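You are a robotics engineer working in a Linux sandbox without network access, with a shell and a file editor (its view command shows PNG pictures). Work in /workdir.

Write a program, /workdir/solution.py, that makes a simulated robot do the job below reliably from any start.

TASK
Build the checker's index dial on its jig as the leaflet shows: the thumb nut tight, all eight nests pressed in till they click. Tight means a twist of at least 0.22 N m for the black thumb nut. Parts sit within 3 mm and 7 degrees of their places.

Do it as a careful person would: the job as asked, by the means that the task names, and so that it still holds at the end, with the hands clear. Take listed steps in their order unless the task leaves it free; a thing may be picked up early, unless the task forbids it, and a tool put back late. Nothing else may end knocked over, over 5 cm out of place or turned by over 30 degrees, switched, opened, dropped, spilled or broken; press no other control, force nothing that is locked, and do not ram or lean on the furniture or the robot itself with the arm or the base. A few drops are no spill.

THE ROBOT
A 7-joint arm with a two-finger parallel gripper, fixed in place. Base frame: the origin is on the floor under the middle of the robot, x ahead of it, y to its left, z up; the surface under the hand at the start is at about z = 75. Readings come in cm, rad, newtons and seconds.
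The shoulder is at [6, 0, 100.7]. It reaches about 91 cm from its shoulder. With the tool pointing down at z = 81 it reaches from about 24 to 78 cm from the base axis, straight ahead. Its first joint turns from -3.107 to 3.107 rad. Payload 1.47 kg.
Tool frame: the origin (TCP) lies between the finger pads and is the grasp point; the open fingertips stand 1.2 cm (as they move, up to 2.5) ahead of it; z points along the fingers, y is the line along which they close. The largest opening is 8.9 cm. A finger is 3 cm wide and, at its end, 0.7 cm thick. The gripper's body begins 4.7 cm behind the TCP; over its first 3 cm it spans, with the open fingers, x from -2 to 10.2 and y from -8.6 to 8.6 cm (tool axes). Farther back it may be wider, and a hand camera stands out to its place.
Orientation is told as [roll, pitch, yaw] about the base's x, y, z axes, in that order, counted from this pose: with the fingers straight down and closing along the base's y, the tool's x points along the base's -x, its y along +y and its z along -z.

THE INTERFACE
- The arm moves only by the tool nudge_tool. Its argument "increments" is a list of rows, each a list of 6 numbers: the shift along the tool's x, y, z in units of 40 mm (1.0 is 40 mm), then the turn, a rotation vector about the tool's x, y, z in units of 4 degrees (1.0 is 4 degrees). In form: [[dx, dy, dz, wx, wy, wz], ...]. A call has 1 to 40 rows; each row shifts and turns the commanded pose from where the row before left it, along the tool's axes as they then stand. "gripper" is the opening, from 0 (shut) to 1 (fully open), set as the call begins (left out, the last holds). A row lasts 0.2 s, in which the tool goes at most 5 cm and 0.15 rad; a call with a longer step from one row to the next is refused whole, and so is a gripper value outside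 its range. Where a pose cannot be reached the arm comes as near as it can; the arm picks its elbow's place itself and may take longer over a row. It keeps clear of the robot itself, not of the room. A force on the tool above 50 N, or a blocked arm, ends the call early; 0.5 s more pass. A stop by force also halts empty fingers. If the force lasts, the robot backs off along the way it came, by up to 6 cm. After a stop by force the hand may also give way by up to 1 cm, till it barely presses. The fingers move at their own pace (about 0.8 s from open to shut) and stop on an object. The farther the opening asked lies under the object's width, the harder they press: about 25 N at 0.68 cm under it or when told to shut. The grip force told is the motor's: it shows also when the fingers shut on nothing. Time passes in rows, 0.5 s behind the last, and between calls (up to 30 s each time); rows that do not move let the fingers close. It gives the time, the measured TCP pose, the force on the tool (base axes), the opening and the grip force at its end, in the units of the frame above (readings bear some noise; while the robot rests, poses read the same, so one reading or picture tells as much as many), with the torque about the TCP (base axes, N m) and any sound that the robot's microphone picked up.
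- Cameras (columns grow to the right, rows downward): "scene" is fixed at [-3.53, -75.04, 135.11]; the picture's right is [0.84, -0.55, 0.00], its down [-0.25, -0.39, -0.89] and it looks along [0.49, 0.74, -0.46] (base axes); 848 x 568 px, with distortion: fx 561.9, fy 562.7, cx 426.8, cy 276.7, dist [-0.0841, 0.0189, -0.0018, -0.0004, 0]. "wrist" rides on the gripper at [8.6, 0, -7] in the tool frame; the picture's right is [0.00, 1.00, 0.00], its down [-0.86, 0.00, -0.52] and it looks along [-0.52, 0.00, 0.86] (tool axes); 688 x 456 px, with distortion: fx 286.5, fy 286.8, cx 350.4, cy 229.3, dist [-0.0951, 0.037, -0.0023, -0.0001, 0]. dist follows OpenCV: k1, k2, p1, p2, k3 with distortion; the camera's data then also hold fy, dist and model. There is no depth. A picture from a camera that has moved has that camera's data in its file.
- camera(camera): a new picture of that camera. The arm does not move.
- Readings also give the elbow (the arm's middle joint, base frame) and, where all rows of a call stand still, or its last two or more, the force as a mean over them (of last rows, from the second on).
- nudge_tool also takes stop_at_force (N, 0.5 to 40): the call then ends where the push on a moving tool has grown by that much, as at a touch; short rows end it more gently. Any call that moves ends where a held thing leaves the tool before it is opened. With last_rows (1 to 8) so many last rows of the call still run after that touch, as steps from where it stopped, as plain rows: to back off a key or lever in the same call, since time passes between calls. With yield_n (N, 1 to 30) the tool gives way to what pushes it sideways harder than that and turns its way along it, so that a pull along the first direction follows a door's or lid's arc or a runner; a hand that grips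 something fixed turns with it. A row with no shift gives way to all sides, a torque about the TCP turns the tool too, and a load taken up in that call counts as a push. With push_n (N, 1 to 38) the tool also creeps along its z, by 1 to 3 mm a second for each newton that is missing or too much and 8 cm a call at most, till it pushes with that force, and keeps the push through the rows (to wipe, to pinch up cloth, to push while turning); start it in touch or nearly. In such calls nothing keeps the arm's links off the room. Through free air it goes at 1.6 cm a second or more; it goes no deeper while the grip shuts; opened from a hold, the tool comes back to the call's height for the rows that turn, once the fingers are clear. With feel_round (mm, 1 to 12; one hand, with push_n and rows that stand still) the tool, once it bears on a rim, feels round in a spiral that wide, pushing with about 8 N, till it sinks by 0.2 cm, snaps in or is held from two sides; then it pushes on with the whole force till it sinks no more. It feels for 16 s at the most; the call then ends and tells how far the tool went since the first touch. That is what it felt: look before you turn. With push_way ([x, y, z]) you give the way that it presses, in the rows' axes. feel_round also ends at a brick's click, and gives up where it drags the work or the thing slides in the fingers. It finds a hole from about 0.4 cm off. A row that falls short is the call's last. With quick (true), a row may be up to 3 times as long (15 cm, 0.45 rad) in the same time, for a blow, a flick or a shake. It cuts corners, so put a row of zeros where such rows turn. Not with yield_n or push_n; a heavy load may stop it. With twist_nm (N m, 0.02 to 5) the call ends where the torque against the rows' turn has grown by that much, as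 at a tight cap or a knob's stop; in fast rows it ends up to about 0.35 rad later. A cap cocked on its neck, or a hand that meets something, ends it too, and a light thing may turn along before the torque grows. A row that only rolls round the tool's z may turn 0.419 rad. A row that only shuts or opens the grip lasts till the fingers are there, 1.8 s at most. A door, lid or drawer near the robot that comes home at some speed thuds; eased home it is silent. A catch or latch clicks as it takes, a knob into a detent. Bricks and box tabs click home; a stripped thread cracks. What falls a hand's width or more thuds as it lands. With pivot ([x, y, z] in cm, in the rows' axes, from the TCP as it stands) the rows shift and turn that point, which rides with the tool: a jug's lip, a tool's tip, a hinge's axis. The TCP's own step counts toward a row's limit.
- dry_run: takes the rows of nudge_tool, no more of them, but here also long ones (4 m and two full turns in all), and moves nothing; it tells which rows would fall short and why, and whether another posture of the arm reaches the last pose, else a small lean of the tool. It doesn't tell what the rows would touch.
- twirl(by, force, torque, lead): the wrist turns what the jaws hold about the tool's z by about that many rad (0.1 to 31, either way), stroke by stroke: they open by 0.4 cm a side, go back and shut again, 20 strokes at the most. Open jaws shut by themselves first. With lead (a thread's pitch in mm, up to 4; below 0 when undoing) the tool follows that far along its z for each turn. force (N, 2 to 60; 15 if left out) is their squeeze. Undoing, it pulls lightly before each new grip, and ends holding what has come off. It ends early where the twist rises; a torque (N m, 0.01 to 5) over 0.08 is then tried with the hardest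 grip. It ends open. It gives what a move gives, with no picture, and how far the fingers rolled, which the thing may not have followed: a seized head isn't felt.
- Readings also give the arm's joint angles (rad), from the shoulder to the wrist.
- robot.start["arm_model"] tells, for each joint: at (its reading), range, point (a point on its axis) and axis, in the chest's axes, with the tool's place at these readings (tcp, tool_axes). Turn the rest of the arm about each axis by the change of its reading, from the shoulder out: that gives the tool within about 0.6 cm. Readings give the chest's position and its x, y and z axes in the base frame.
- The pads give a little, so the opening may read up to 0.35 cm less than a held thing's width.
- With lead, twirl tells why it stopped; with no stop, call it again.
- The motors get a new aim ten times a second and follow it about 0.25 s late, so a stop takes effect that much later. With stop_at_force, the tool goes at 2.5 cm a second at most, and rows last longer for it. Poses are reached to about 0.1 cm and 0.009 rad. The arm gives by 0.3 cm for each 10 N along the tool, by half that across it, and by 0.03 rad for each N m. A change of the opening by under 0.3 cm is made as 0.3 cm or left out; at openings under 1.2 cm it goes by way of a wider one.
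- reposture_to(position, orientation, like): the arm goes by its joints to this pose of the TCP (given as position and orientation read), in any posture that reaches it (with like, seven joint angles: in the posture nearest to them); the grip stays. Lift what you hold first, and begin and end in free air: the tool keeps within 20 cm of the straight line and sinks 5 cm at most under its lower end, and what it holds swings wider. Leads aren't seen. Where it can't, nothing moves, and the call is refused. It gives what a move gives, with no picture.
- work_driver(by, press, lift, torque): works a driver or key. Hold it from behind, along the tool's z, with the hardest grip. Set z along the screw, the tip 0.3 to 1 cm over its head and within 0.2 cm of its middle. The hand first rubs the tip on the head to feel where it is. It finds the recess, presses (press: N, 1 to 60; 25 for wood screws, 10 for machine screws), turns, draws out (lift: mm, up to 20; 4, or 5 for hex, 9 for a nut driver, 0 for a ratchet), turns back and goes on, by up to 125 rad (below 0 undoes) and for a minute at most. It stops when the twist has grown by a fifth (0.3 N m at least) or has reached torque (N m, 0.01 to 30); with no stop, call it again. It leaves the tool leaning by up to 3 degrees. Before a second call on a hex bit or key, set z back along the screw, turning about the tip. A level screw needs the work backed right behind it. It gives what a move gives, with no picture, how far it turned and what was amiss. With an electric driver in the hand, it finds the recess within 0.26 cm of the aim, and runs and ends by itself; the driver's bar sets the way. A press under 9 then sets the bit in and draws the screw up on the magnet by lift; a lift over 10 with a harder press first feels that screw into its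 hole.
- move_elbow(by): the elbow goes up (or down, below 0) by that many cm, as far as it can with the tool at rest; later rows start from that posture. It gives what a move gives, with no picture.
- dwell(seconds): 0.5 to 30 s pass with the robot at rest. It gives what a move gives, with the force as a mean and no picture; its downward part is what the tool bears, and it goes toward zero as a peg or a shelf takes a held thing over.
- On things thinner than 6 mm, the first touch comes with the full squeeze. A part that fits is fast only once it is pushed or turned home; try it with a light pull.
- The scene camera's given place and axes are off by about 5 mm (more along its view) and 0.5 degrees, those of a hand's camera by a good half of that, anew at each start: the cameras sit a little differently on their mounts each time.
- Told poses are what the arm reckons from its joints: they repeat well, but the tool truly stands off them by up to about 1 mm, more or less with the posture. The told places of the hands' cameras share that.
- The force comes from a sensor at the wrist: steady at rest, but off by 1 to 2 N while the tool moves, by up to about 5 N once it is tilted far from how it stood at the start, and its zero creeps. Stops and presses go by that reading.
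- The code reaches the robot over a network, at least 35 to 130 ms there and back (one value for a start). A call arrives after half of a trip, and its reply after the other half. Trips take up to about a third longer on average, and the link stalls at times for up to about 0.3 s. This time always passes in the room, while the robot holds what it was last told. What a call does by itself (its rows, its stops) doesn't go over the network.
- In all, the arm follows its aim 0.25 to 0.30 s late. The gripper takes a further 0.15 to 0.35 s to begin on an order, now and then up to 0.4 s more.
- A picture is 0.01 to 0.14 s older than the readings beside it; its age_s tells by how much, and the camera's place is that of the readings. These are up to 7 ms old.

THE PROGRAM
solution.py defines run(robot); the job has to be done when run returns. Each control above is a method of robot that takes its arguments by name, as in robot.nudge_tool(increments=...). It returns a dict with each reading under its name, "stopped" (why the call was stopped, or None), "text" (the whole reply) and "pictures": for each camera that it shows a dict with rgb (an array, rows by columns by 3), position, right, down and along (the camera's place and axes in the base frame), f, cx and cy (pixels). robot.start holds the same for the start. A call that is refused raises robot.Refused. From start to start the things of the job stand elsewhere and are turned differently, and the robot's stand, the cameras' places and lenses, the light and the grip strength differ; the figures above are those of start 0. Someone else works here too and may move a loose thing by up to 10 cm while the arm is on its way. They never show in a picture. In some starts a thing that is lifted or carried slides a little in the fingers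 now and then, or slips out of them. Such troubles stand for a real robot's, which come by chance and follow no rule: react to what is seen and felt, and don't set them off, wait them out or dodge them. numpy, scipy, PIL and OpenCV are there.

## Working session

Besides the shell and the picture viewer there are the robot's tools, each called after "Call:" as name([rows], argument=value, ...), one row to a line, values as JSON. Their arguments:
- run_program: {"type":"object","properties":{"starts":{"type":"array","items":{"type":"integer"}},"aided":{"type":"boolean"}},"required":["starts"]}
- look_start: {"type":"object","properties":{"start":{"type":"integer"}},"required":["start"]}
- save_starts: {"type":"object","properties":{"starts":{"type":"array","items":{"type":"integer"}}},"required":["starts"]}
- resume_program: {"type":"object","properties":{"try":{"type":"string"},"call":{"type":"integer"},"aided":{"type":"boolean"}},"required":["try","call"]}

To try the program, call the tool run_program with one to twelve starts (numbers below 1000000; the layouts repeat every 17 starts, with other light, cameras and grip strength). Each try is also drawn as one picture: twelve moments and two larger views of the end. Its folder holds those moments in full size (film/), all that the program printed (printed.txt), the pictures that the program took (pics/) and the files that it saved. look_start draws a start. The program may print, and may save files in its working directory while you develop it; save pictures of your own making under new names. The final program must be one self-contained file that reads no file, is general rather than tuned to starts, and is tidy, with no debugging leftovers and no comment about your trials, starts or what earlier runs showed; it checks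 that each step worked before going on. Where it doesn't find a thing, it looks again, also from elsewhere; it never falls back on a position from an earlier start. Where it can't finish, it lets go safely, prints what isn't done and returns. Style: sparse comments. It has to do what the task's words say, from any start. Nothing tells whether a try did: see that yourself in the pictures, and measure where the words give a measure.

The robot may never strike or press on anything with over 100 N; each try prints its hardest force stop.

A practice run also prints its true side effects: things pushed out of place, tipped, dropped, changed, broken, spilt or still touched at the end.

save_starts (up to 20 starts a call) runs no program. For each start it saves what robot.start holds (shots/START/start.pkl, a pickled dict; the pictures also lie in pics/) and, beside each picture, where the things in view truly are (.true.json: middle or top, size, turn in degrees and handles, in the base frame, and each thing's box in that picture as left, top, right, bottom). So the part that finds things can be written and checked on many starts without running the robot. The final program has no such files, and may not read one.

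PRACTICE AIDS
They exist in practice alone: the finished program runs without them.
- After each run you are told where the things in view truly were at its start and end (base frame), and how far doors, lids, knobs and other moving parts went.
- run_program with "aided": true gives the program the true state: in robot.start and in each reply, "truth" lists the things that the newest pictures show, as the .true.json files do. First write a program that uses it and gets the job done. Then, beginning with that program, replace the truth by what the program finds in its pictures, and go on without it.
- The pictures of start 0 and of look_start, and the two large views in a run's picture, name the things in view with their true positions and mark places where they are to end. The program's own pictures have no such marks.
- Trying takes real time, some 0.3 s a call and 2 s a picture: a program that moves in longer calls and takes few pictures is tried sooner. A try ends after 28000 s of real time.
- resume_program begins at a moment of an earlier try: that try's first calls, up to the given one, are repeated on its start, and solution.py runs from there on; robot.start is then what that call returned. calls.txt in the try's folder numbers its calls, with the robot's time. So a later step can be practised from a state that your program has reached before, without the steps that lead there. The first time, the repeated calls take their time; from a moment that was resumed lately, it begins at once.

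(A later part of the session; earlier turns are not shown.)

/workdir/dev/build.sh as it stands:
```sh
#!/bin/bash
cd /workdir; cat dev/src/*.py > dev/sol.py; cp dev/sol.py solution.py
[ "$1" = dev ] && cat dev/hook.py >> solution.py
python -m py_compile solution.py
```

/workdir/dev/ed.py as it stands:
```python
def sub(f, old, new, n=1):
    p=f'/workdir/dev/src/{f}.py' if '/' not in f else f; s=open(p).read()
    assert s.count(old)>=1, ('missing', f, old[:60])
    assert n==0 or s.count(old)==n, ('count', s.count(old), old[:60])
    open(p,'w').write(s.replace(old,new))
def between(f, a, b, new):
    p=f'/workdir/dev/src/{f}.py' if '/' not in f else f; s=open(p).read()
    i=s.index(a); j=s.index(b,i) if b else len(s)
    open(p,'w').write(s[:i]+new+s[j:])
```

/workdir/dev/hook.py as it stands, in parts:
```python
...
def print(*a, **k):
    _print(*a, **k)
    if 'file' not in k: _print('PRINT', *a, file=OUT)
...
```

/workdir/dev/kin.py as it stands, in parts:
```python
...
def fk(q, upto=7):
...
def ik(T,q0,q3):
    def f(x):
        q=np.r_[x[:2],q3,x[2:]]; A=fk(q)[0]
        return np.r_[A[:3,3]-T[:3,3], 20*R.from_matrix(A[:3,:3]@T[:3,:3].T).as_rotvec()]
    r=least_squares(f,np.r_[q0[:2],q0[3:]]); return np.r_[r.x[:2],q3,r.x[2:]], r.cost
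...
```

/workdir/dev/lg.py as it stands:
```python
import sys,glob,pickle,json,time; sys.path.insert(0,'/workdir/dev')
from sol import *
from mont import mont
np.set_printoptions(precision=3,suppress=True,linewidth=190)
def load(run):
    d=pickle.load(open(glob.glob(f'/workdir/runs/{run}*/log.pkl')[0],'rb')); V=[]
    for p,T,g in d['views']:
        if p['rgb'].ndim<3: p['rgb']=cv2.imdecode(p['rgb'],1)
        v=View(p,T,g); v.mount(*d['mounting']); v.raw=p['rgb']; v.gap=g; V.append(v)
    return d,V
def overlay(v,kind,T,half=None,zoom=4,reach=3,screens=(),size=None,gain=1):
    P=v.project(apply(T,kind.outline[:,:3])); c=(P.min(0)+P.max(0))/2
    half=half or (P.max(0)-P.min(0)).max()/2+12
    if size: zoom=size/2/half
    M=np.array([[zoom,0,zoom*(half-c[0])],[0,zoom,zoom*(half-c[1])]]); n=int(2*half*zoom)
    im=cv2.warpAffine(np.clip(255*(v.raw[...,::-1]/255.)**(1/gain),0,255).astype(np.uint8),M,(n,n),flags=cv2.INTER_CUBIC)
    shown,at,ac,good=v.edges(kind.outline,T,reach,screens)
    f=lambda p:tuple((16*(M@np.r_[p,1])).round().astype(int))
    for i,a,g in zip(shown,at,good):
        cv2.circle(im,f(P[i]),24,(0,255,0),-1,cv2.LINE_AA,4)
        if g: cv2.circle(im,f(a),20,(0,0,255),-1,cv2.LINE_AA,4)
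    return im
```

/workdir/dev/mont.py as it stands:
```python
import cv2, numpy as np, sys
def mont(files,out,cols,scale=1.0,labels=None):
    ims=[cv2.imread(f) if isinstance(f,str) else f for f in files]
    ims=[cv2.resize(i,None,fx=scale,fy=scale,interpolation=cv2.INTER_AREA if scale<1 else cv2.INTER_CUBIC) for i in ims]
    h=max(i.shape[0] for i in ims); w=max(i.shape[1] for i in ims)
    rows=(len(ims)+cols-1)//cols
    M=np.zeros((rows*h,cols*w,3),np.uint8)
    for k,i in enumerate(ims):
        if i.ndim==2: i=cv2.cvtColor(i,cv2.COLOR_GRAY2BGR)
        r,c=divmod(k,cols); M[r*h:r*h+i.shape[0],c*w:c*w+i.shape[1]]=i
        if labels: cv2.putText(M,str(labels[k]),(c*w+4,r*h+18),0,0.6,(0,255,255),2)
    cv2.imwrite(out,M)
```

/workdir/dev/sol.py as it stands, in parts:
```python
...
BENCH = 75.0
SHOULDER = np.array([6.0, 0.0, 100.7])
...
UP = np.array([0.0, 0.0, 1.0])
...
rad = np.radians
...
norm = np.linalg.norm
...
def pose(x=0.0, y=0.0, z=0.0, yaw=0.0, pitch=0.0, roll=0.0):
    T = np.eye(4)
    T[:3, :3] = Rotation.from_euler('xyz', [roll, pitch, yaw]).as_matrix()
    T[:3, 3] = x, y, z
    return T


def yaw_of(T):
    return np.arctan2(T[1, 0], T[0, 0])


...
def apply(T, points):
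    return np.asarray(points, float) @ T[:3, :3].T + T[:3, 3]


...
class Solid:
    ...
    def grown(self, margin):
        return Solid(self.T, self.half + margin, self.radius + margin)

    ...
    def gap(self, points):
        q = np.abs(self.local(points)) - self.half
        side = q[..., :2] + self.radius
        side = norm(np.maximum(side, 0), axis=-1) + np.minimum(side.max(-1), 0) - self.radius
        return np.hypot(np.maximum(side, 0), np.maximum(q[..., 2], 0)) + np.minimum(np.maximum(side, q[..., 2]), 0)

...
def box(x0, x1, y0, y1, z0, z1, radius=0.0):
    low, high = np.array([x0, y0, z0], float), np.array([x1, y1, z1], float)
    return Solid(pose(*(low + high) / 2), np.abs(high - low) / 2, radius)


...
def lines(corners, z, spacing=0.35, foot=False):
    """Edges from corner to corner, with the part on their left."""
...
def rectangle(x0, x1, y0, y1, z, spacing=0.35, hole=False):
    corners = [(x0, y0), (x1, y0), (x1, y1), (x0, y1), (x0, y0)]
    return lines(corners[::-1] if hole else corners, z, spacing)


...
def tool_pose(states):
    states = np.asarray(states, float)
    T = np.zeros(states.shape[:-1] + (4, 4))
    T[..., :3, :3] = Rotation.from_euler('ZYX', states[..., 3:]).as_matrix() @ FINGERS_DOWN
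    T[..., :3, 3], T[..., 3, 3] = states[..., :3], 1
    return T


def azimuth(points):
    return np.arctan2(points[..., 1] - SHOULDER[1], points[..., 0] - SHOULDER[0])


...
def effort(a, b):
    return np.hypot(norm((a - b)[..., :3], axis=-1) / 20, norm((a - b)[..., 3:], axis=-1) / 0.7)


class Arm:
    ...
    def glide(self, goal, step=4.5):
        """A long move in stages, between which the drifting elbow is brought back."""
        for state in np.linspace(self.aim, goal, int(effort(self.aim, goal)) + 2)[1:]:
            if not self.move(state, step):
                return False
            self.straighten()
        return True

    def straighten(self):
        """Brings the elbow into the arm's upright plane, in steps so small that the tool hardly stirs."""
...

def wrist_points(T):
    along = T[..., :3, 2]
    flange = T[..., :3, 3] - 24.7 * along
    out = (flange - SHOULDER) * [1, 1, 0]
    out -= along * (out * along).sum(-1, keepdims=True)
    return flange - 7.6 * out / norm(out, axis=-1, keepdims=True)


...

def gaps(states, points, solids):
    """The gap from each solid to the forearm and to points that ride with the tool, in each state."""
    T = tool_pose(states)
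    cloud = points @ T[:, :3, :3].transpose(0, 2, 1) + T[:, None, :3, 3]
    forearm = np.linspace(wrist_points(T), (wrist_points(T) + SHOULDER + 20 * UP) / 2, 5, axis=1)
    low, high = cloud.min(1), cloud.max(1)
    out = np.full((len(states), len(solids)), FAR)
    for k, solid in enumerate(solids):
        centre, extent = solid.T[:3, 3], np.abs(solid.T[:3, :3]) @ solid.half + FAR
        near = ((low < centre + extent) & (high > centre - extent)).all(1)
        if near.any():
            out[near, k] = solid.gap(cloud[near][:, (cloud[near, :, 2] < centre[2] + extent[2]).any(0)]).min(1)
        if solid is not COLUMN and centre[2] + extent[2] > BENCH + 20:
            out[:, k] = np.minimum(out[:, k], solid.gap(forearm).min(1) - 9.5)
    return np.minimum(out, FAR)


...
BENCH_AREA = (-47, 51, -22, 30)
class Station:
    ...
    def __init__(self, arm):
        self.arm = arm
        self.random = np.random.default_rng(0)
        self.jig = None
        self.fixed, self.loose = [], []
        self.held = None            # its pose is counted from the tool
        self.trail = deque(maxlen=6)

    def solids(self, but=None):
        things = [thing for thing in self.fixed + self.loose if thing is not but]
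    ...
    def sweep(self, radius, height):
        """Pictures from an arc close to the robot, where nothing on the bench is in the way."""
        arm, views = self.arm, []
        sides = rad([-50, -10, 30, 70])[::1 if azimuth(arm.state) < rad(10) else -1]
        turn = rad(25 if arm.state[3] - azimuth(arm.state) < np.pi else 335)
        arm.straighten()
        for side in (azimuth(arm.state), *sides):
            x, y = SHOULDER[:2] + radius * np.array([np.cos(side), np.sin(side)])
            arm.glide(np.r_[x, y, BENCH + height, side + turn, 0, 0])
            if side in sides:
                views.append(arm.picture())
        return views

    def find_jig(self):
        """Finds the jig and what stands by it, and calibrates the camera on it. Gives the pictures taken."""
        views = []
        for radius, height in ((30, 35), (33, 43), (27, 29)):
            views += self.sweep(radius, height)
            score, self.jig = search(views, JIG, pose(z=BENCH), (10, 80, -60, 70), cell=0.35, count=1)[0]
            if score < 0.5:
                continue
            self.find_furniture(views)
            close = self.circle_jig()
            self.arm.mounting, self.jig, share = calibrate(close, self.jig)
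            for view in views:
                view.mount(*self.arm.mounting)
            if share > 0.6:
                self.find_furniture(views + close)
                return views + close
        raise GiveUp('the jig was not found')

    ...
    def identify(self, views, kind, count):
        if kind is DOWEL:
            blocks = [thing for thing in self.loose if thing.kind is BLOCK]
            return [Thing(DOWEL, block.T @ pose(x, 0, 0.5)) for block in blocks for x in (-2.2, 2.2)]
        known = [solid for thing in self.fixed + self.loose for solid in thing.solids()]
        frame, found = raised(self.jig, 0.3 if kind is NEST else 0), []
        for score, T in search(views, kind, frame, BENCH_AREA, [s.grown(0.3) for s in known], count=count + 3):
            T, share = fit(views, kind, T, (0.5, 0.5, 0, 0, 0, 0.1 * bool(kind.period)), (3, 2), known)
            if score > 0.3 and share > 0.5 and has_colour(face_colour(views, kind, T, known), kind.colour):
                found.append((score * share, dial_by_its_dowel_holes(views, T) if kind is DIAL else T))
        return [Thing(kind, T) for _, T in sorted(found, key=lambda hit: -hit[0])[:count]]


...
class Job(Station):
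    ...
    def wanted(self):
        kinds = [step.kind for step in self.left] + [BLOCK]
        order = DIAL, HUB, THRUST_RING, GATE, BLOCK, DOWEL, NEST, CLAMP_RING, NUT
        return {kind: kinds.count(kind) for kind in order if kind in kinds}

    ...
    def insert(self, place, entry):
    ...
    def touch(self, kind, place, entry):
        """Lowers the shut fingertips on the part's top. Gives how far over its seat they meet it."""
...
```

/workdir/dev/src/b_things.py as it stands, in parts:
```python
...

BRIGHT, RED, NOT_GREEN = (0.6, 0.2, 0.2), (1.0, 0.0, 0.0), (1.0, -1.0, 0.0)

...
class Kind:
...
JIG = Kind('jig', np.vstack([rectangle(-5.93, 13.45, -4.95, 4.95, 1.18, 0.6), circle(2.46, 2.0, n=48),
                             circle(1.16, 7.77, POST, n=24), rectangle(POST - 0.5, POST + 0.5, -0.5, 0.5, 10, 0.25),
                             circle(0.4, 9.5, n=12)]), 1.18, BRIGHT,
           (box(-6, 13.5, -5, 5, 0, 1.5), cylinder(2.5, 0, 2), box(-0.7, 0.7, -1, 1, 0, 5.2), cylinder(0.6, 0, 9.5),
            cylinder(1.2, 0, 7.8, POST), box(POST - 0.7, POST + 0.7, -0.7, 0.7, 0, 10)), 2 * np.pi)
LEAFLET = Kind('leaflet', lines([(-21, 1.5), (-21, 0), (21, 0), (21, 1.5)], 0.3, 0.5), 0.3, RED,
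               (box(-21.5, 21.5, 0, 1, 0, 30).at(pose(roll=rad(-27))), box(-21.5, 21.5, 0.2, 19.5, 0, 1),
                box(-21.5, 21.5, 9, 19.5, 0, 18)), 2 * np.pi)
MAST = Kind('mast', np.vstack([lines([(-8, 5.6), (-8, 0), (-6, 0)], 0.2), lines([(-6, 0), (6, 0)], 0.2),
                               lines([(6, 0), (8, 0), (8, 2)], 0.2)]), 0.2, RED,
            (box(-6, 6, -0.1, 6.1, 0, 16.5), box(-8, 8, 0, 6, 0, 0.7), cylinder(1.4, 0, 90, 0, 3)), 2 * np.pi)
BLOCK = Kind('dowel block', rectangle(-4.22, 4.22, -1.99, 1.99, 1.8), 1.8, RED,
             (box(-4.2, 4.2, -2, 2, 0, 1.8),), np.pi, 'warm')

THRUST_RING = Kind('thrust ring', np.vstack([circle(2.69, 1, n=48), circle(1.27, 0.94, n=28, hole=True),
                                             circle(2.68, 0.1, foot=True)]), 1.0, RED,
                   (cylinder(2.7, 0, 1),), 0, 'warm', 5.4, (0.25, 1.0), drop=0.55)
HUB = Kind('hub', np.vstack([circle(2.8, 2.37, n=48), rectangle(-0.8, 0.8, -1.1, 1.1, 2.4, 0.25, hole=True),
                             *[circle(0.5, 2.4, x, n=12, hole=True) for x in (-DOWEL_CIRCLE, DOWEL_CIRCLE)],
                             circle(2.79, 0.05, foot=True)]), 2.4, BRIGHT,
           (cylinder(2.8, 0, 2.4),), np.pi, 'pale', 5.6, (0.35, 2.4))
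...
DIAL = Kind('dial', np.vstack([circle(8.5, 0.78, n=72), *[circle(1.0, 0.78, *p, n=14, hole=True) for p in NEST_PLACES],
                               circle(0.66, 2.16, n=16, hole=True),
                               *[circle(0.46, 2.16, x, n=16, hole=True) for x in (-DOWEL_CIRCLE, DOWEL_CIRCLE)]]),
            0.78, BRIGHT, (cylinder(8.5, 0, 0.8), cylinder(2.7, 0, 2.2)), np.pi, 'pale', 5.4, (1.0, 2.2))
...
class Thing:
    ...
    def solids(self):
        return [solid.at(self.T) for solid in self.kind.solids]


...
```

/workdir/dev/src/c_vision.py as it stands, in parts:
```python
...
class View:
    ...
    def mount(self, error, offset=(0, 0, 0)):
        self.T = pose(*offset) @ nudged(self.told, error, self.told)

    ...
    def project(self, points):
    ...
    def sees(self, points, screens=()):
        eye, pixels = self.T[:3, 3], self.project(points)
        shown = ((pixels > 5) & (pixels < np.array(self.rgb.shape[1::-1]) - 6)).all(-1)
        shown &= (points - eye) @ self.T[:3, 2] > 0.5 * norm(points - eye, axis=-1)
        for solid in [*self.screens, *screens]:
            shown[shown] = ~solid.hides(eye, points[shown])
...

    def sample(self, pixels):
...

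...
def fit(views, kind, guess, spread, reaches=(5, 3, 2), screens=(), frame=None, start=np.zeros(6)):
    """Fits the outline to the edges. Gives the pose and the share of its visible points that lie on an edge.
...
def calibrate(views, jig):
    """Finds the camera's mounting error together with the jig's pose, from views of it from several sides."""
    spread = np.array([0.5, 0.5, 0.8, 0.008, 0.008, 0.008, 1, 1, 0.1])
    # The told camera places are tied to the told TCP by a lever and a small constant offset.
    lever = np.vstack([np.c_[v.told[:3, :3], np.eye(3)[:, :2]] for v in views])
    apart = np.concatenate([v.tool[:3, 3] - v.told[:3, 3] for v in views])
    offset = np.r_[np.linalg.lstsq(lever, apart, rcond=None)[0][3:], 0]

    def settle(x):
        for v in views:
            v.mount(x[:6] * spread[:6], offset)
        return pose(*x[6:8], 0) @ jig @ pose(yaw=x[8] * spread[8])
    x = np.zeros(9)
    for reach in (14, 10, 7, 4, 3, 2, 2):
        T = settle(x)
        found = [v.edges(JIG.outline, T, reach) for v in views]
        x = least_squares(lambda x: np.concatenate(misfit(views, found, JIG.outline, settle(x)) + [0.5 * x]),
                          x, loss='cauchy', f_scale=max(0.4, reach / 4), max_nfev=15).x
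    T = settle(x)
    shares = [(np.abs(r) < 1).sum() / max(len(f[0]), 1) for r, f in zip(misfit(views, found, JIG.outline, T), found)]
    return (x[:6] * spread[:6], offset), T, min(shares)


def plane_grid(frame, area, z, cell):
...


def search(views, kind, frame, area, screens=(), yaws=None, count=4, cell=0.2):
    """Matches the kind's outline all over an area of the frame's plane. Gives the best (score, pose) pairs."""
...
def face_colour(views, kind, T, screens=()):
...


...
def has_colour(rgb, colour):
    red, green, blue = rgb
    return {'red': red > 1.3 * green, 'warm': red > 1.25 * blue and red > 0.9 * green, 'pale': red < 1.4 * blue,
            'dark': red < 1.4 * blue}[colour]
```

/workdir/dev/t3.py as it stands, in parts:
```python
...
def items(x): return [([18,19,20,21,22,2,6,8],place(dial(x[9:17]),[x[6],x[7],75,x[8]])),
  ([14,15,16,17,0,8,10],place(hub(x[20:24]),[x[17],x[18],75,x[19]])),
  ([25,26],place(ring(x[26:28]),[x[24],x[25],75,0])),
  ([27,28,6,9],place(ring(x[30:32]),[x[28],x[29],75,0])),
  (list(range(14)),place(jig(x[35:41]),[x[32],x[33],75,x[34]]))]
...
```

View /workdir/runs/024_start24/film.png

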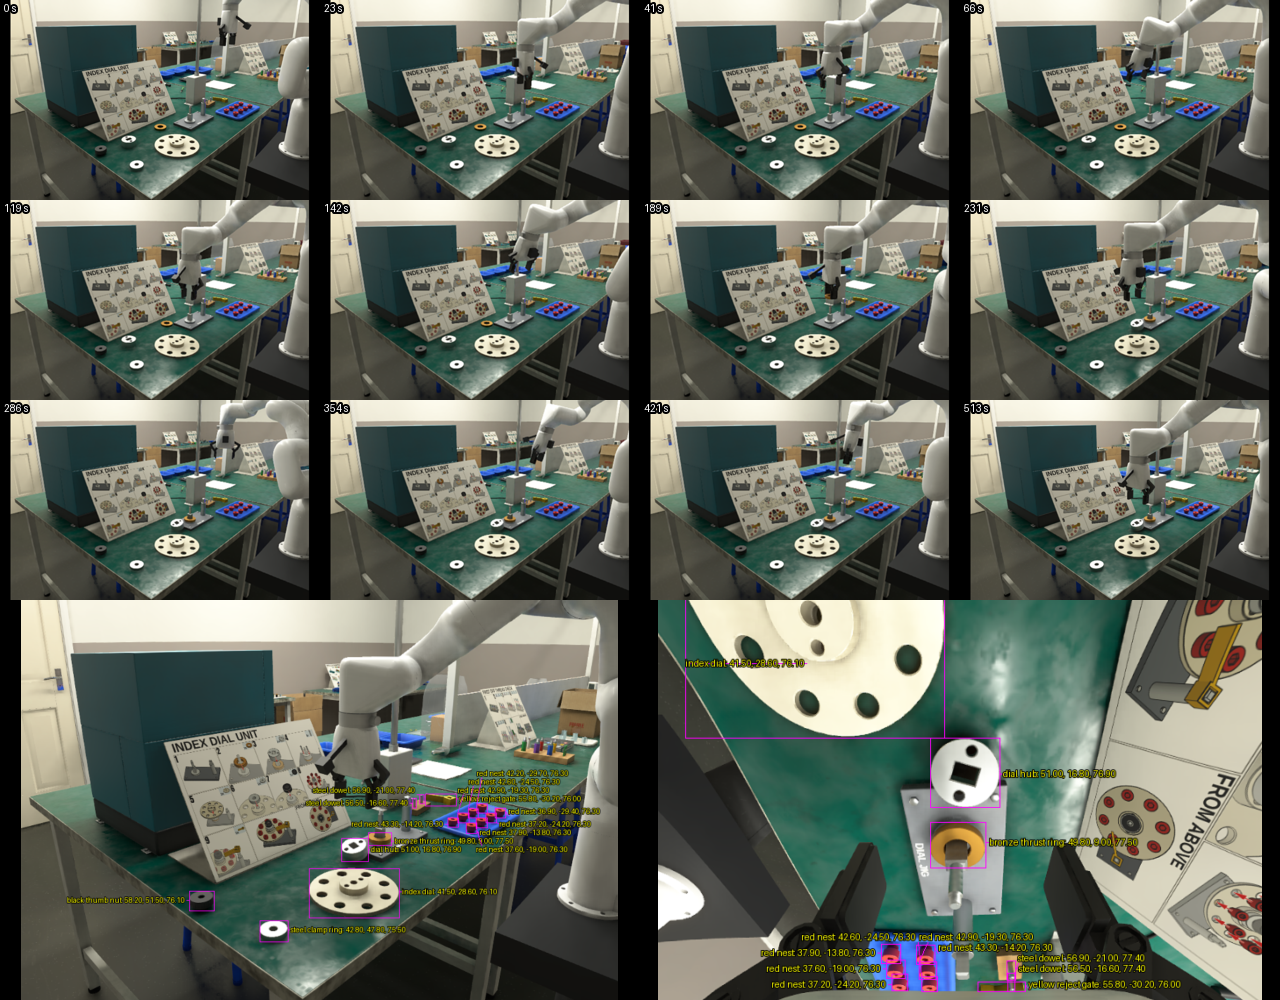

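```bash
cd /workdir
python - <<'E'
import sys; sys.path.insert(0,'/workdir/dev')
from lg import *
d,V=load('024_start17'); J=np.array(d['joints'])
for i in np.flatnonzero(np.abs(J[:,3])>0.6): print(J[i,0],J[i-1,1:8].round(2),J[i,1:8].round(2),J[i-1,8:12].round(1),J[i,8:12].round(1))
d,V=load('024_start27')
for who,ns,name,g,T,sh in d['fits']:
    if name=='hub' and who=='identify': print(len(ns),g[:2,3].round(1),np.degrees(yaw_of(g)).round(),T[:2,3].round(1),round(sh,2))
fixed=[Thing({'jig':JIG,'leaflet':LEAFLET,'mast':MAST}[n],T) for n,T in d['fixed'][:3]]
known=[s for t in fixed for s in t.solids()]
n=[len(ns) for who,ns,*_ in d['fits'] if who=='identify'][0]
for sc,T in search(V[:n],HUB,d['jig'],BENCH_AREA,[s.grown(.3) for s in known]): print(round(sc,2),T[:2,3].round(1),face_colour(V[:n],HUB,T,known))
T=pose(52.6,17.5,75,rad(-90))
ims=[overlay(v,HUB,T,size=200) for v in V[:n] if v.sees(T[None,:3,3]+[0,0,2],known).all()]
cv2.imwrite('/workdir/dev/a.png',np.hstack([cv2.resize(i,(200,200)) for i in ims[:7]]))
E
```

```text
447.8 [-0.02 -0.27  0.28  2.61  0.1   0.79  1.32] [-1.16 -1.05  1.28  2.52  1.03  1.32  0.04] [39.8  9.  87.1  2. ] [39.8  9.  86.9  2.6]
499.4 [-1.16 -1.05  1.28  2.52  1.03  1.32  0.04] [-1.27 -1.42  1.26  2.5   1.24  1.63  2.48] [39.8  9.  86.9  2.6] [39.8  9.  86.7 -0. ]
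541.2 [-1.27 -1.42  1.26  2.5   1.24  1.63  2.48] [-1.18 -1.13  1.28  2.52  1.1   1.37  0.52] [39.8  9.  86.7 -0. ] [39.8  9.  86.6  2. ]
555.0 [-1.18 -1.13  1.28  2.52  1.1   1.37  0.52] [-1.18 -1.13  1.28  2.52  1.09  1.37  0.7 ] [39.8  9.  86.6  2. ] [39.8  9.  86.6  1.9]
556.4 [-1.18 -1.13  1.28  2.52  1.09  1.37  0.7 ] [-1.17 -1.13  1.2   2.48  1.03  1.44  0.71] [39.8  9.  86.6  1.9] [39.8  9.  89.6  1.9]
557.4 [-1.17 -1.13  1.2   2.48  1.03  1.44  0.71] [-1.17 -1.12  1.07  2.4   0.92  1.53  0.74] [39.8  9.  89.6  1.9] [39.8  9.  94.6  1.9]
558.9 [-1.17 -1.12  1.07  2.4   0.92  1.53  0.74] [-1.17 -1.12  1.08  2.4   0.92  1.53  0.74] [39.8  9.  94.6  1.9] [39.8  9.  94.6  1.9]
560.4 [-1.17 -1.12  1.08  2.4   0.92  1.53  0.74] [-1.32 -1.08  1.05  2.64  0.9   1.37  0.55] [39.8  9.  94.6  1.9] [36.  -3.5 90.   1.7]
561.7 [-1.32 -1.08  1.05  2.64  0.9   1.37  0.55] [-0.81 -0.63  0.67  2.69  0.45  1.01  0.93] [36.  -3.5 90.   1.7] [36.  -3.5 90.   1.7]
12 [52.5 17.5] -89.0 [52.3 17.6] 0.49
12 [ 41.  -51.2] 6.0 [ 41.  -51.2] 0.41
12 [30.  12.4] 35.0 [30.  12.3] 0.28
12 [ 71.6 -50. ] -80.0 [ 71.6 -50. ] 0.27
4 [52.7 17.7] -89.0 [52.7 17.7] 0.97
4 [ 36.7 -33.9] -60.0 [ 36.8 -33.9] 0.38
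4 [ 36.4 -52.5] 54.0 [ 36.3 -52.6] 0.43
4 [ 42.4 -49.4] -70.0 [ 42.5 -49.3] 0.38
0.83 [52.5 17.5] [189.153 191.676 183.558]
0.43 [35.5  8.9] [238.146 235.226 216.583]
0.33 [ 41.  -51.2] [102.826 111.965 185.962]
0.31 [30.4 12.4] [234.992 232.551 212.948]
```

View /workdir/dev/a.png

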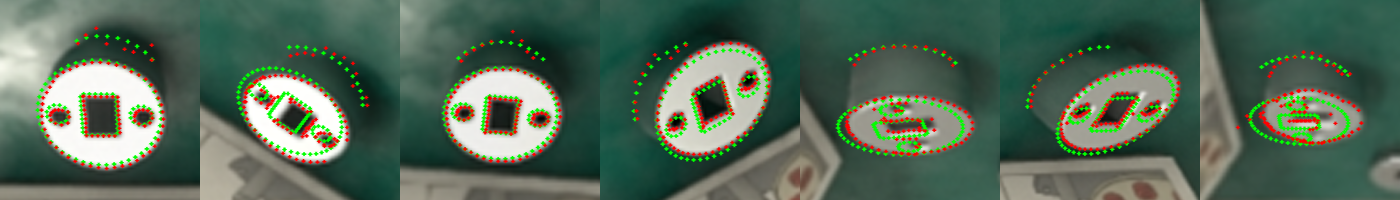

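```bash
cd /workdir && head -1 runs/0{16,17,24}_start27/trace.txt | cut -c1-150; python - <<'E'
import sys; sys.path.insert(0,'/workdir/dev')
from lg import *
for run in ('024_start27','024_start31'):
  d,V=load(run)
  n=[len(ns) for who,ns,*_ in d['fits'] if who=='identify'][0]
  print([(name[:4],round(sh,2)) for who,ns,name,g,T,sh in d['fits'] if who=='identify' and len(ns)==n and ns[0]==0 or who=='identify' and len(ns)==n and sh>.45 ][:40:2])
  fixed=[Thing({'jig':JIG,'leaflet':LEAFLET,'mast':MAST}[n],T) for n,T in d['fixed'][:3]]
  known=[s for t in fixed for s in t.solids()]
  T0=[T for who,ns,name,g,T,sh in d['fits'] if who=='sight' and name=='hub'][0]
  for k,v in enumerate(V[:14]):
    if v.sees(T0[None,:3,3]+[0,0,2],known).all():
        T,sh=fit([v],HUB,T0,(1,1,0,0,0,.1),(8,6,4,3,2),known)
        px=v.project(T0[:3,3]+[0,0,2.4]); print(k,px.round(),(v.project(T[:3,3]+[0,0,2.4])-px).round(1),(T-T0)[:2,3].round(2),round(sh,2),norm(v.T[:3,3]-T[:3,3]).round(), [t['centre'] for t in d['truth'].get(k) or [] if 'hub' in t['name']])
E
```

```text
==> runs/016_start27/trace.txt <==
jig [ 44.83 -10.99] -89.8 [-0.18 -0.25  0.28 -0.42  0.36 -0.28] [array([-15.2,  13.4]), array([28.2, 13.4])]

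==> runs/017_start27/trace.txt <==
jig [ 44.75 -10.98] -88.8 [-0.32 -0.14  0.28 -0.14  0.74 -1.12] [array([-15.2,  13.4]), array([28. , 13.4])]

==> runs/024_start27/trace.txt <==
jig [ 44.79 -10.98] -89.1 [-0.31 -0.19  0.28 -0.28  0.61 -0.81] [array([-15.2,  13.4]), array([28. , 13.2])]
[('dial', np.float64(0.56)), ('thru', np.float64(0.72)), ('gate', np.float64(0.68)), ('dowe', np.float64(0.46)), ('nest', np.float64(0.72)), ('nest', np.float64(0.76)), ('nest', np.float64(0.76)), ('nest', np.float64(0.75)), ('clam', np.float64(0.46))]
0 [312. 235.] [1.2 0.1] [0.01 0.16] 0.95 41.0 []
1 [154. 240.] [2.5 2.1] [0.08 0.51] 0.94 60.0 [[52.6, 17.5, 76.2]]
2 [353. 257.] [ 1.1 -0.1] [-0.05  0.19] 0.95 51.0 [[52.6, 17.5, 76.2]]
3 [551. 146.] [ 0.6 -3.2] [-0.42  0.19] 0.88 52.0 [[52.6, 17.5, 76.2]]
8 [343. 429.] [ 4.2 -0.6] [-0.61 -0.09] 0.8 48.0 [[52.6, 17.5, 76.2]]
9 [629. 264.] [ 2.8 -3.2] [-0.48  0.09] 0.8 48.0 [[52.6, 17.5, 76.2]]
10 [311. 414.] [ 3.9 -0.8] [-0.97 -0.42] 0.87 79.0 [[52.6, 17.5, 76.2]]
11 [298. 189.] [0.6 0.1] [-0.04  0.05] 0.99 33.0 [[52.6, 17.5, 76.2]]
12 [121. 329.] [3.9 2. ] [-0.61 -0.2 ] 0.83 60.0 [[52.6, 17.5, 76.2]]
[('dial', np.float64(0.81)), ('thru', np.float64(0.98)), ('gate', np.float64(0.5)), ('dowe', np.float64(0.99)), ('dowe', np.float64(0.64)), ('nest', np.float64(0.94)), ('nest', np.float64(0.95)), ('nest', np.float64(0.97)), ('nest', np.float64(0.95)), ('nest', np.float64(0.45)), ('clam', np.float64(0.46))]
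0 [564.   5.] [-0.4  0.2] [ 0.01 -0.04] 0.91 49.0 []
1 [603.  81.] [-0.   0.6] [ 0.07 -0.  ] 0.88 53.0 [[32.5, 9.5, 76.2]]
2 [460. 141.] [-0.4  0.1] [ 0.02 -0.04] 0.95 46.0 [[32.5, 9.5, 76.2]]
3 [323. 101.] [ 0.2 -0.1] [-0.03  0.  ] 1.0 43.0 [[32.5, 9.5, 76.2]]
5 [501. 127.] [-0.5  0.3] [ 0.04 -0.03] 0.84 31.0 [[32.5, 9.5, 76.2]]
7 [254. 265.] [ 0.4 -0.4] [ 0.05 -0.05] 0.82 32.0 [[32.5, 9.5, 76.2]]
8 [128. 118.] [1.  0.3] [ 0.05 -0.03] 0.76 25.0 [[32.5, 9.5, 76.2]]
10 [170. 321.] [ 0.1 -0.8] [-0.04  0.13] 0.85 49.0 [[32.5, 9.5, 76.2]]
```

```bash
cd /workdir && cat > dev/t21.py <<'E'
from lg import *
import sys
from multiprocessing import Pool
def one(path):
    run=path.split('/')[-1]
    try: d,V=load(run)
    except Exception: return None
    if len(d['fixed'])<3: return None
    fixed=[Thing({'jig':JIG,'leaflet':LEAFLET,'mast':MAST}[n],T) for n,T in d['fixed'][:3]]
    out=[]
    for views in (V[4:9],V[:9]):
        views=[v for v in views if v.sees(apply(d['jig'],JIG.outline[:,:3])).mean()>.5]
        m,T,sh=calibrate(views,d['jig']); out.append(f"{len(views)} {T[:2,3].round(2)} {np.degrees(yaw_of(T)):.2f} {(m[0]*[1,1,1,57,57,57]).round(2)} {sh:.2f}")
    s=int(run.split('start')[1]); return s%17,s,' | '.join(out)
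with Pool(8) as p: R=[r for r in p.map(one,sorted(glob.glob('/workdir/runs/017*')+glob.glob('/workdir/runs/024*')+glob.glob('/workdir/runs/016*7'))) if r]
for r in sorted(R): print(*r)
E
nproc; cd dev; python t21.py
```

```text
2
0 17 4 [39.79  9.  ] -89.87 [-0.19  0.17  0.44  0.21  0.22 -0.15] 0.76 | 8 [39.8   9.01] -89.91 [-0.16  0.16  0.43  0.2   0.14 -0.13] 0.76
0 17 4 [39.8   9.01] -90.07 [-0.15  0.16  0.46  0.18  0.08 -0.02] 0.83 | 8 [39.8   9.01] -89.96 [-0.15  0.17  0.45  0.21  0.12 -0.12] 0.83
0 17 4 [39.82  9.  ] -89.95 [-0.19  0.15  0.46  0.17  0.18 -0.1 ] 0.80 | 8 [39.8  9. ] -89.95 [-0.18  0.17  0.45  0.22  0.15 -0.11] 0.80
1 18 4 [32.4  38.06] -44.92 [-0.01  0.08  0.17  0.13  0.17  0.11] 0.85 | 7 [32.4  38.06] -44.97 [0.01 0.07 0.16 0.09 0.1  0.14] 0.85
7 24 4 [49.82  8.91] -90.28 [-0.   -0.19  0.01 -0.27  0.24 -0.01] 0.85 | 8 [49.81  8.93] -90.10 [-0.02 -0.18  0.01 -0.25  0.3  -0.2 ] 0.84
7 24 4 [49.82  8.93] -90.29 [-0.   -0.2  -0.03 -0.3   0.27  0.04] 0.86 | 8 [49.81  8.93] -90.10 [-0.   -0.2  -0.01 -0.28  0.3  -0.18] 0.86
8 25 4 [28.85 41.58] -45.20 [ 0.32 -0.17 -0.01 -0.49 -0.01  0.29] 0.82 | 7 [28.84 41.57] -45.01 [ 0.29 -0.15 -0.   -0.44  0.09  0.13] 0.82
9 26 5 [44.78 -0.97] -89.81 [-0.28  0.04  0.69 -0.2   0.53 -0.17] 0.78 | 9 [44.8  -0.97] -89.99 [-0.17  0.13  0.66  0.02  0.26 -0.09] 0.75
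10 27 5 [ 44.82 -10.98] -89.73 [-0.24 -0.2   0.26 -0.36  0.47 -0.28] 0.80 | 8 [ 44.83 -10.98] -90.00 [-0.15 -0.11  0.23 -0.13  0.23 -0.1 ] 0.76
10 27 5 [ 44.83 -10.98] -89.76 [-0.25 -0.22  0.27 -0.39  0.43 -0.2 ] 0.77 | 8 [ 44.83 -10.97] -89.93 [-0.19 -0.17  0.24 -0.25  0.26 -0.1 ] 0.78
10 27 5 [ 44.84 -10.99] -89.88 [-0.2  -0.23  0.27 -0.38  0.41 -0.16] 0.79 | 8 [ 44.83 -10.99] -90.01 [-0.12 -0.21  0.21 -0.35  0.21 -0.16] 0.80
11 28 4 [46.66 38.08] -45.85 [-0.01 -0.24 -0.03 -0.1  -0.2   1.12] 0.80 | 7 [46.62 38.03] -45.08 [-0.15 -0.23 -0.03 -0.08  0.18  0.47] 0.79
12 29 4 [35.88 41.54] -44.95 [ 0.3  -0.3  -0.   -0.05 -0.42 -0.05] 0.78 | 7 [35.88 41.53] -45.04 [ 0.32 -0.31  0.01 -0.07 -0.47  0.02] 0.79
13 30 4 [35.83 41.55] -45.09 [ 0.08 -0.1   0.26 -0.18  0.14  0.49] 0.73 | 7 [35.82 41.54] -45.05 [ 0.1  -0.15  0.25 -0.32  0.1   0.43] 0.73
14 31 4 [44.84  4.01] -90.04 [-0.1  -0.18 -0.14  0.06  0.12  0.07] 0.78 | 8 [44.85  3.99] -90.11 [-0.03 -0.16 -0.15  0.09 -0.05  0.1 ] 0.81
14 31 4 [44.85  4.01] -89.89 [-0.05 -0.16 -0.13  0.05  0.08 -0.07] 0.83 | 8 [44.86  3.98] -90.14 [ 0.01 -0.13 -0.14  0.13 -0.09  0.15] 0.82
15 32 4 [39.48 45.14] -44.78 [ 0.02 -0.21  0.27 -0.26  0.18 -0.02] 0.84 | 7 [39.48 45.15] -44.99 [ 0.09 -0.23  0.27 -0.31 -0.03  0.13] 0.85
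16 33 4 [ 44.76 -11.  ] -89.83 [-0.18  0.22 -0.14 -0.11  0.25 -0.15] 0.80 | 7 [ 44.78 -10.99] -89.95 [-0.19  0.22 -0.15 -0.1   0.29 -0.02] 0.80
```

```bash
cd /workdir
python - <<'E'
import sys; sys.path.insert(0,'/workdir/dev')
from ed import *
between('f_station','            self.arm.mounting, self.jig, share = calibrate','            if share > 0.6:','''            for group in (close, close + views):
                self.arm.mounting, self.jig, share = calibrate(group, self.jig)
            for view in close + views:
                view.mount(*self.arm.mounting)
''')
sub('c_vision','''    spread = np.array([0.5, 0.5, 0.8,''','''    views = [v for v in views if v.sees(apply(jig, JIG.outline[:, :3])).mean() > 0.5]
    spread = np.array([0.5, 0.5, 0.8,''')
sub('c_vision','T, min(shares)','T, np.median(shares)')
sub('d_arm','''        for state in np.linspace(self.aim, goal, int(effort(self.aim, goal)) + 2)[1:]:''','''        self.straighten()
        for state in np.linspace(self.aim, goal, int(effort(self.aim, goal)) + 2)[1:]:''')
sub('f_station','        arm.straighten()\n','')
E
dev/build.sh dev; python - <<'E'
import sys; sys.path.insert(0,'/workdir/dev')
from lg import *
d,V=load('024_start17')
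names={}
for k,T in d['truth'].items():
    for t in T or []: names[t['name']]=t
for n,t in names.items(): print(n,t['size'],t['foot_top_z'])
ims=[]
for k in [ns[0] for who,ns,name,g,T,sh in d['fits'] if who=='sight' and name=='nest'][10:14:3]: ims.append(V[k].raw[...,::-1])
cv2.imwrite('/workdir/dev/a.png',np.hstack(ims))
E
grep -o 'nest tray[^}]*}' shots/0/pics/*.true.json | head -2; grep -A12 '"nest tray' shots/0/pics/*scene.true.json | tr -d ' \n' | head -c 400
```

```text
bronze thrust ring [5.4, 5.4, 1.0] [77.0, 78.0]
dial hub [5.6, 5.6, 2.4] [78.0, 80.4]
index dial [17.0, 17.0, 2.2] [80.4, 82.6]
steel clamp ring [4.6, 4.6, 1.0] [82.6, 83.6]
steel dowel [0.8, 0.8, 3.8] [78.0, 81.8]
yellow reject gate [8.1, 4.7, 2.0] [82.4, 85.0]
red nest [2.6, 2.6, 2.0] [80.4, 82.4]
black thumb nut [4.2, 4.2, 2.2] [83.6, 85.8]
```

View /workdir/dev/a.png

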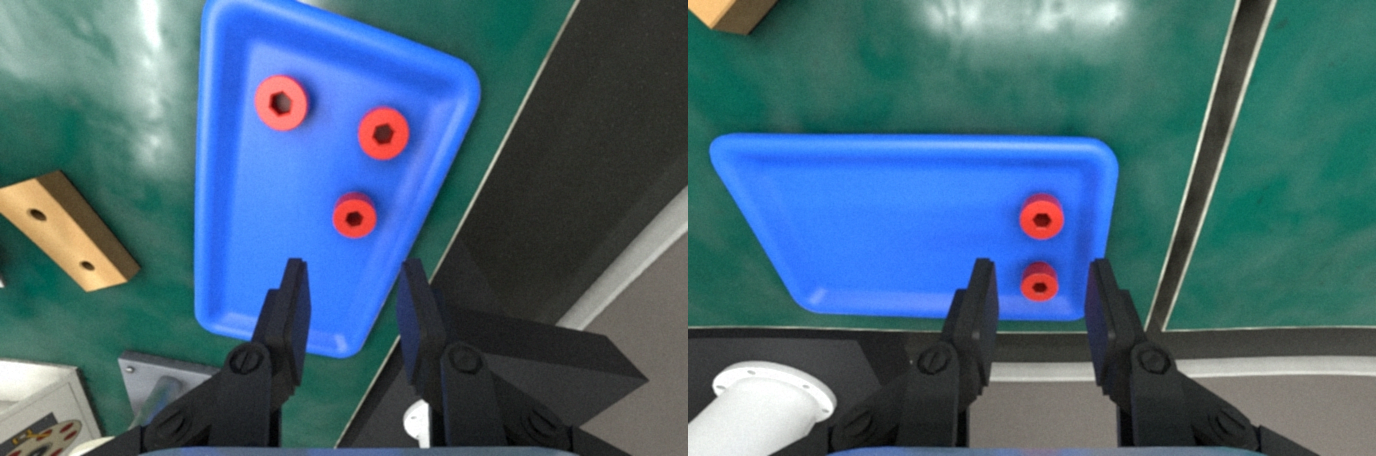

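```bash
cd /workdir && python - <<'E'
import sys; sys.path.insert(0,'/workdir/dev')
from lg import *
ims=[]
for run in ('024_start17','017_start18','024_start24','017_start25','017_start26','017_start28','017_start30','017_start32'):
    d,V=load(run)
    ns=[ns[0] for who,ns,name,g,T,sh in d['fits'] if who=='sight' and name=='nest']
    N=np.array([t['centre'] for k in range(1,14) for t in d['truth'].get(k) or [] if 'nest' in t['name']]); N=np.unique(N,axis=0)
    c=N.mean(0); yaw=np.radians([t['yaw'] for k in range(1,14) for t in d['truth'].get(k) or [] if 'nest' in t['name']][0])
    F=pose(c[0],c[1],75,yaw); g=plane_grid(F,(-16,16,-11,11),1.2,0.1)
    vs=[v for v in V[:14] if v.sees(g).mean()>.9]; v=max(vs,key=lambda v:(v.T[2,3]-76)/norm(v.T[:3,3]-c))
    im=v.sample(v.project(g)); m=(im[...,2]>1.35*im[...,1])&(im[...,2]>1.6*im[...,0])
    cs,_=cv2.findContours(m.astype(np.uint8),0,1); r=cv2.minAreaRect(max(cs,key=cv2.contourArea)); print(run,len(N),np.round(r[0])/10-[16,11],np.round(r[1])/10,round(r[2],1))
    ims.append(np.clip(im[...,::-1],0,255).astype(np.uint8))
cv2.imwrite('/workdir/dev/a.png',np.vstack([np.hstack(ims[:4]),np.hstack(ims[4:])]))
E
```

```text
024_start17 8 [ 0.  -0.1] [24.8 14.9] -0.0
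017_start18 8 [0.  0.1] [15.  24.8] 90.0
024_start24 8 [ 0.  -0.2] [14.6 24.6] 90.0
017_start25 8 [0.  0.2] [14.9 24.7] 90.0
017_start26 9 [-0.2  0. ] [15.  24.9] 90.0
017_start28 8 [0.  0.1] [24.7 14.9] 0.0
017_start30 8 [-0.2 -0.3] [14.9 24.8] 89.6
017_start32 8 [0.  0.1] [14.8 24.7] 90.0
```

View /workdir/dev/a.png

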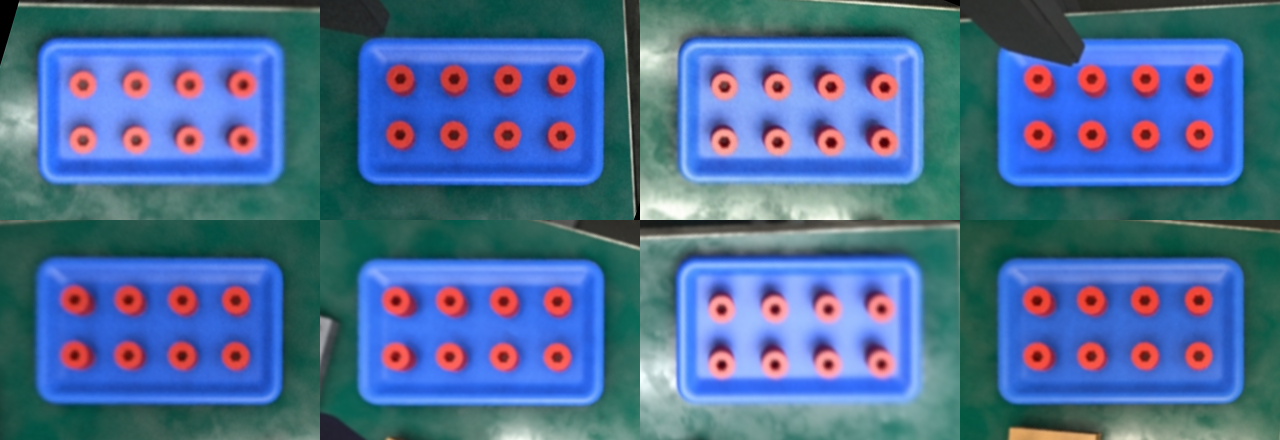

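```bash
cd /workdir && python - <<'E'
import sys; sys.path.insert(0,'/workdir/dev')
from ed import *
sub('b_things','''
THRUST_RING = Kind''','''TRAY = Kind('nest tray', np.vstack([lines([(-11, -7.35), (11, -7.35)], 1.2, 0.6).dot(np.eye(7)),]), 1.2, BLUE,
            (box(-11, 11, -6.1, 6.1, 0, 0.3), *[box(-12.3, 12.3, 6.1 * s, 7.35 * s, 0, 1.4) for s in (-1, 1)],
             *[box(11 * s, 12.3 * s, -7.35, 7.35, 0, 1.4) for s in (-1, 1)]), np.pi, 'blue')

THRUST_RING = Kind''')
sub('b_things',"np.vstack([lines([(-11, -7.35), (11, -7.35)], 1.2, 0.6).dot(np.eye(7)),])","rectangle(-12.3, 12.3, -7.35, 7.35, 1.2, 0.6)")
sub('b_things',"BRIGHT, RED, NOT_GREEN = (0.6, 0.2, 0.2), (1.0, 0.0, 0.0), (1.0, -1.0, 0.0)","BRIGHT, RED, BLUE, NOT_GREEN = (0.6, 0.2, 0.2), (1.0, 0.0, 0.0), (0.0, -1.0, 1.0), (1.0, -1.0, 0.0)")
sub('c_vision',"""            'dark': red < 1.4 * blue}[colour]""","""            'dark': red < 1.4 * blue, 'blue': blue > 1.15 * green}[colour]""")
sub('g_job',"+ [BLOCK]\n","+ [TRAY, BLOCK]\n")
sub('g_job',"order = DIAL,","order = TRAY, DIAL,")
sub('f_station',"""            T, share = fit(views, kind, T, (0.5""","""            floors = [thing.solids()[0] for thing in self.loose if thing.kind is TRAY]
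            T[2, 3] = BENCH + 0.3 * any(floor.gap(T[:3, 3]) < 0.1 for floor in floors)
            T, share = fit(views, kind, T, (0.5""")
sub('f_station',"""        self.loose = []
        for kind, count in wanted.items():
            self.loose += self.identify(views, kind, count)
""","""        self.loose = []
        for kind, count in wanted.items():
            self.loose += self.identify(views, kind, count)
        return views
""")
between('e_planning','def wrist_points(T):','def gaps(','''def unit(vectors):
    return vectors / norm(vectors, axis=-1, keepdims=True)


def dot(a, b):
    return (a * b).sum(-1, keepdims=True)


def arm_shape(T):
    """The elbow, the wrist, and the directions of the forearm and of the link on from the wrist, for tool poses."""
    along = T[..., :3, 2]
    flange = T[..., :3, 3] - 24.7 * along
    forearm = (flange - SHOULDER) * [1, 1, 0]
    for _ in range(3):
        link = unit(forearm - along * dot(forearm, along))
        wrist = flange - 7.6 * link
        stretch, out = norm(wrist - SHOULDER, axis=-1, keepdims=True), unit(wrist - SHOULDER)
        up = unit(UP - out * out[..., 2:])
        ahead = np.clip((stretch ** 2 + 29.8 ** 2 - 35.1 ** 2) / (2 * stretch), -29.8, 29.8)
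        rise = np.sqrt(29.8 ** 2 - ahead ** 2)
        slope = np.arctan2(rise, stretch - ahead) + 0.222
        elbow, forearm = SHOULDER + ahead * out + rise * up, np.cos(slope) * out - np.sin(slope) * up
    return elbow, wrist, forearm, link


def reachable(states):
    T = tool_pose(states)
    _, wrist, forearm, link = arm_shape(T)
    stretch = norm(wrist - SHOULDER, axis=-1)
    bent = dot(forearm, T[..., :3, 2])[..., 0] < np.cos(rad(20))
    unwound = dot(link, T[..., :3, 0])[..., 0] > np.cos(rad(167))
    return (stretch > 12.5) & (stretch < 62.8) & bent & unwound & (np.abs(states[..., 3] - azimuth(wrist) - np.pi) < 3)


''')
sub('e_planning',"    forearm = np.linspace(wrist_points(T), (wrist_points(T) + SHOULDER + 20 * UP) / 2, 5, axis=1)\n","    forearm = np.linspace(*arm_shape(T)[:2], 8, axis=1)\n")
sub('e_planning',"centre[2] + extent[2] > BENCH + 20:","centre[2] + extent[2] > forearm[..., 2].min() - 9.5:")
E
dev/build.sh dev; cd dev; python - <<'E'
from lg import *
from kin import ik, fk
rng=np.random.default_rng(0)
for k in range(14):
    r,a=rng.uniform(22,68),rng.uniform(-.7,.9)
    s=np.r_[6+r*np.cos(a),r*np.sin(a),rng.uniform(77,100),a+rng.uniform(.3,6),rng.uniform(-.6,.9),0]
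    T=tool_pose(s); e,w,f,l=arm_shape(T)
    q,c=ik(T,np.array([a,0,0,1.8,0,1.3,np.pi-(s[3]-a)]),0); p=fk(q)[1]
    print(reachable(s), round(c,3), 'lean',round(s[4],2), norm(p[3]-e).round(1), norm(p[4]-w).round(1), 'q6',q[5].round(2),np.arccos(f@T[:3,2]).round(2),'q7',q[6].round(2),np.arccos(l@T[:3,0]).round(2))
E
```

```text
True 0.0 lean 0.62 0.0 0.0 q6 1.56 1.56 q7 2.89 2.89
False 0.0 lean 0.8 0.9 4.6 q6 0.15 0.19 q7 -1.41 0.79
False 0.634 lean 0.49 0.2 1.8 q6 2.08 2.12 q7 2.67 2.67
True 0.0 lean 0.03 0.1 0.0 q6 0.9 0.9 q7 1.18 1.17
True 0.0 lean 0.32 0.3 0.2 q6 1.1 1.1 q7 -1.23 1.21
True 0.0 lean 0.38 0.0 0.1 q6 1.04 1.04 q7 -1.44 1.43
True 0.0 lean 0.19 0.0 0.0 q6 0.68 0.68 q7 -1.55 1.54
True 0.0 lean -0.06 0.0 0.0 q6 1.07 1.07 q7 -2.44 2.44
True 0.0 lean -0.01 0.0 0.0 q6 0.95 0.95 q7 0.9 0.9
False 3.532 lean 0.65 0.3 4.3 q6 1.98 2.07 q7 2.42 2.42
True 0.0 lean -0.1 0.0 0.0 q6 1.11 1.11 q7 2.46 2.46
True 0.0 lean -0.52 0.1 0.1 q6 1.31 1.31 q7 0.97 0.98
True 0.0 lean -0.15 0.0 0.0 q6 0.74 0.74 q7 -0.37 0.37
True 0.0 lean -0.44 0.0 0.0 q6 1.7 1.7 q7 0.62 0.63
```

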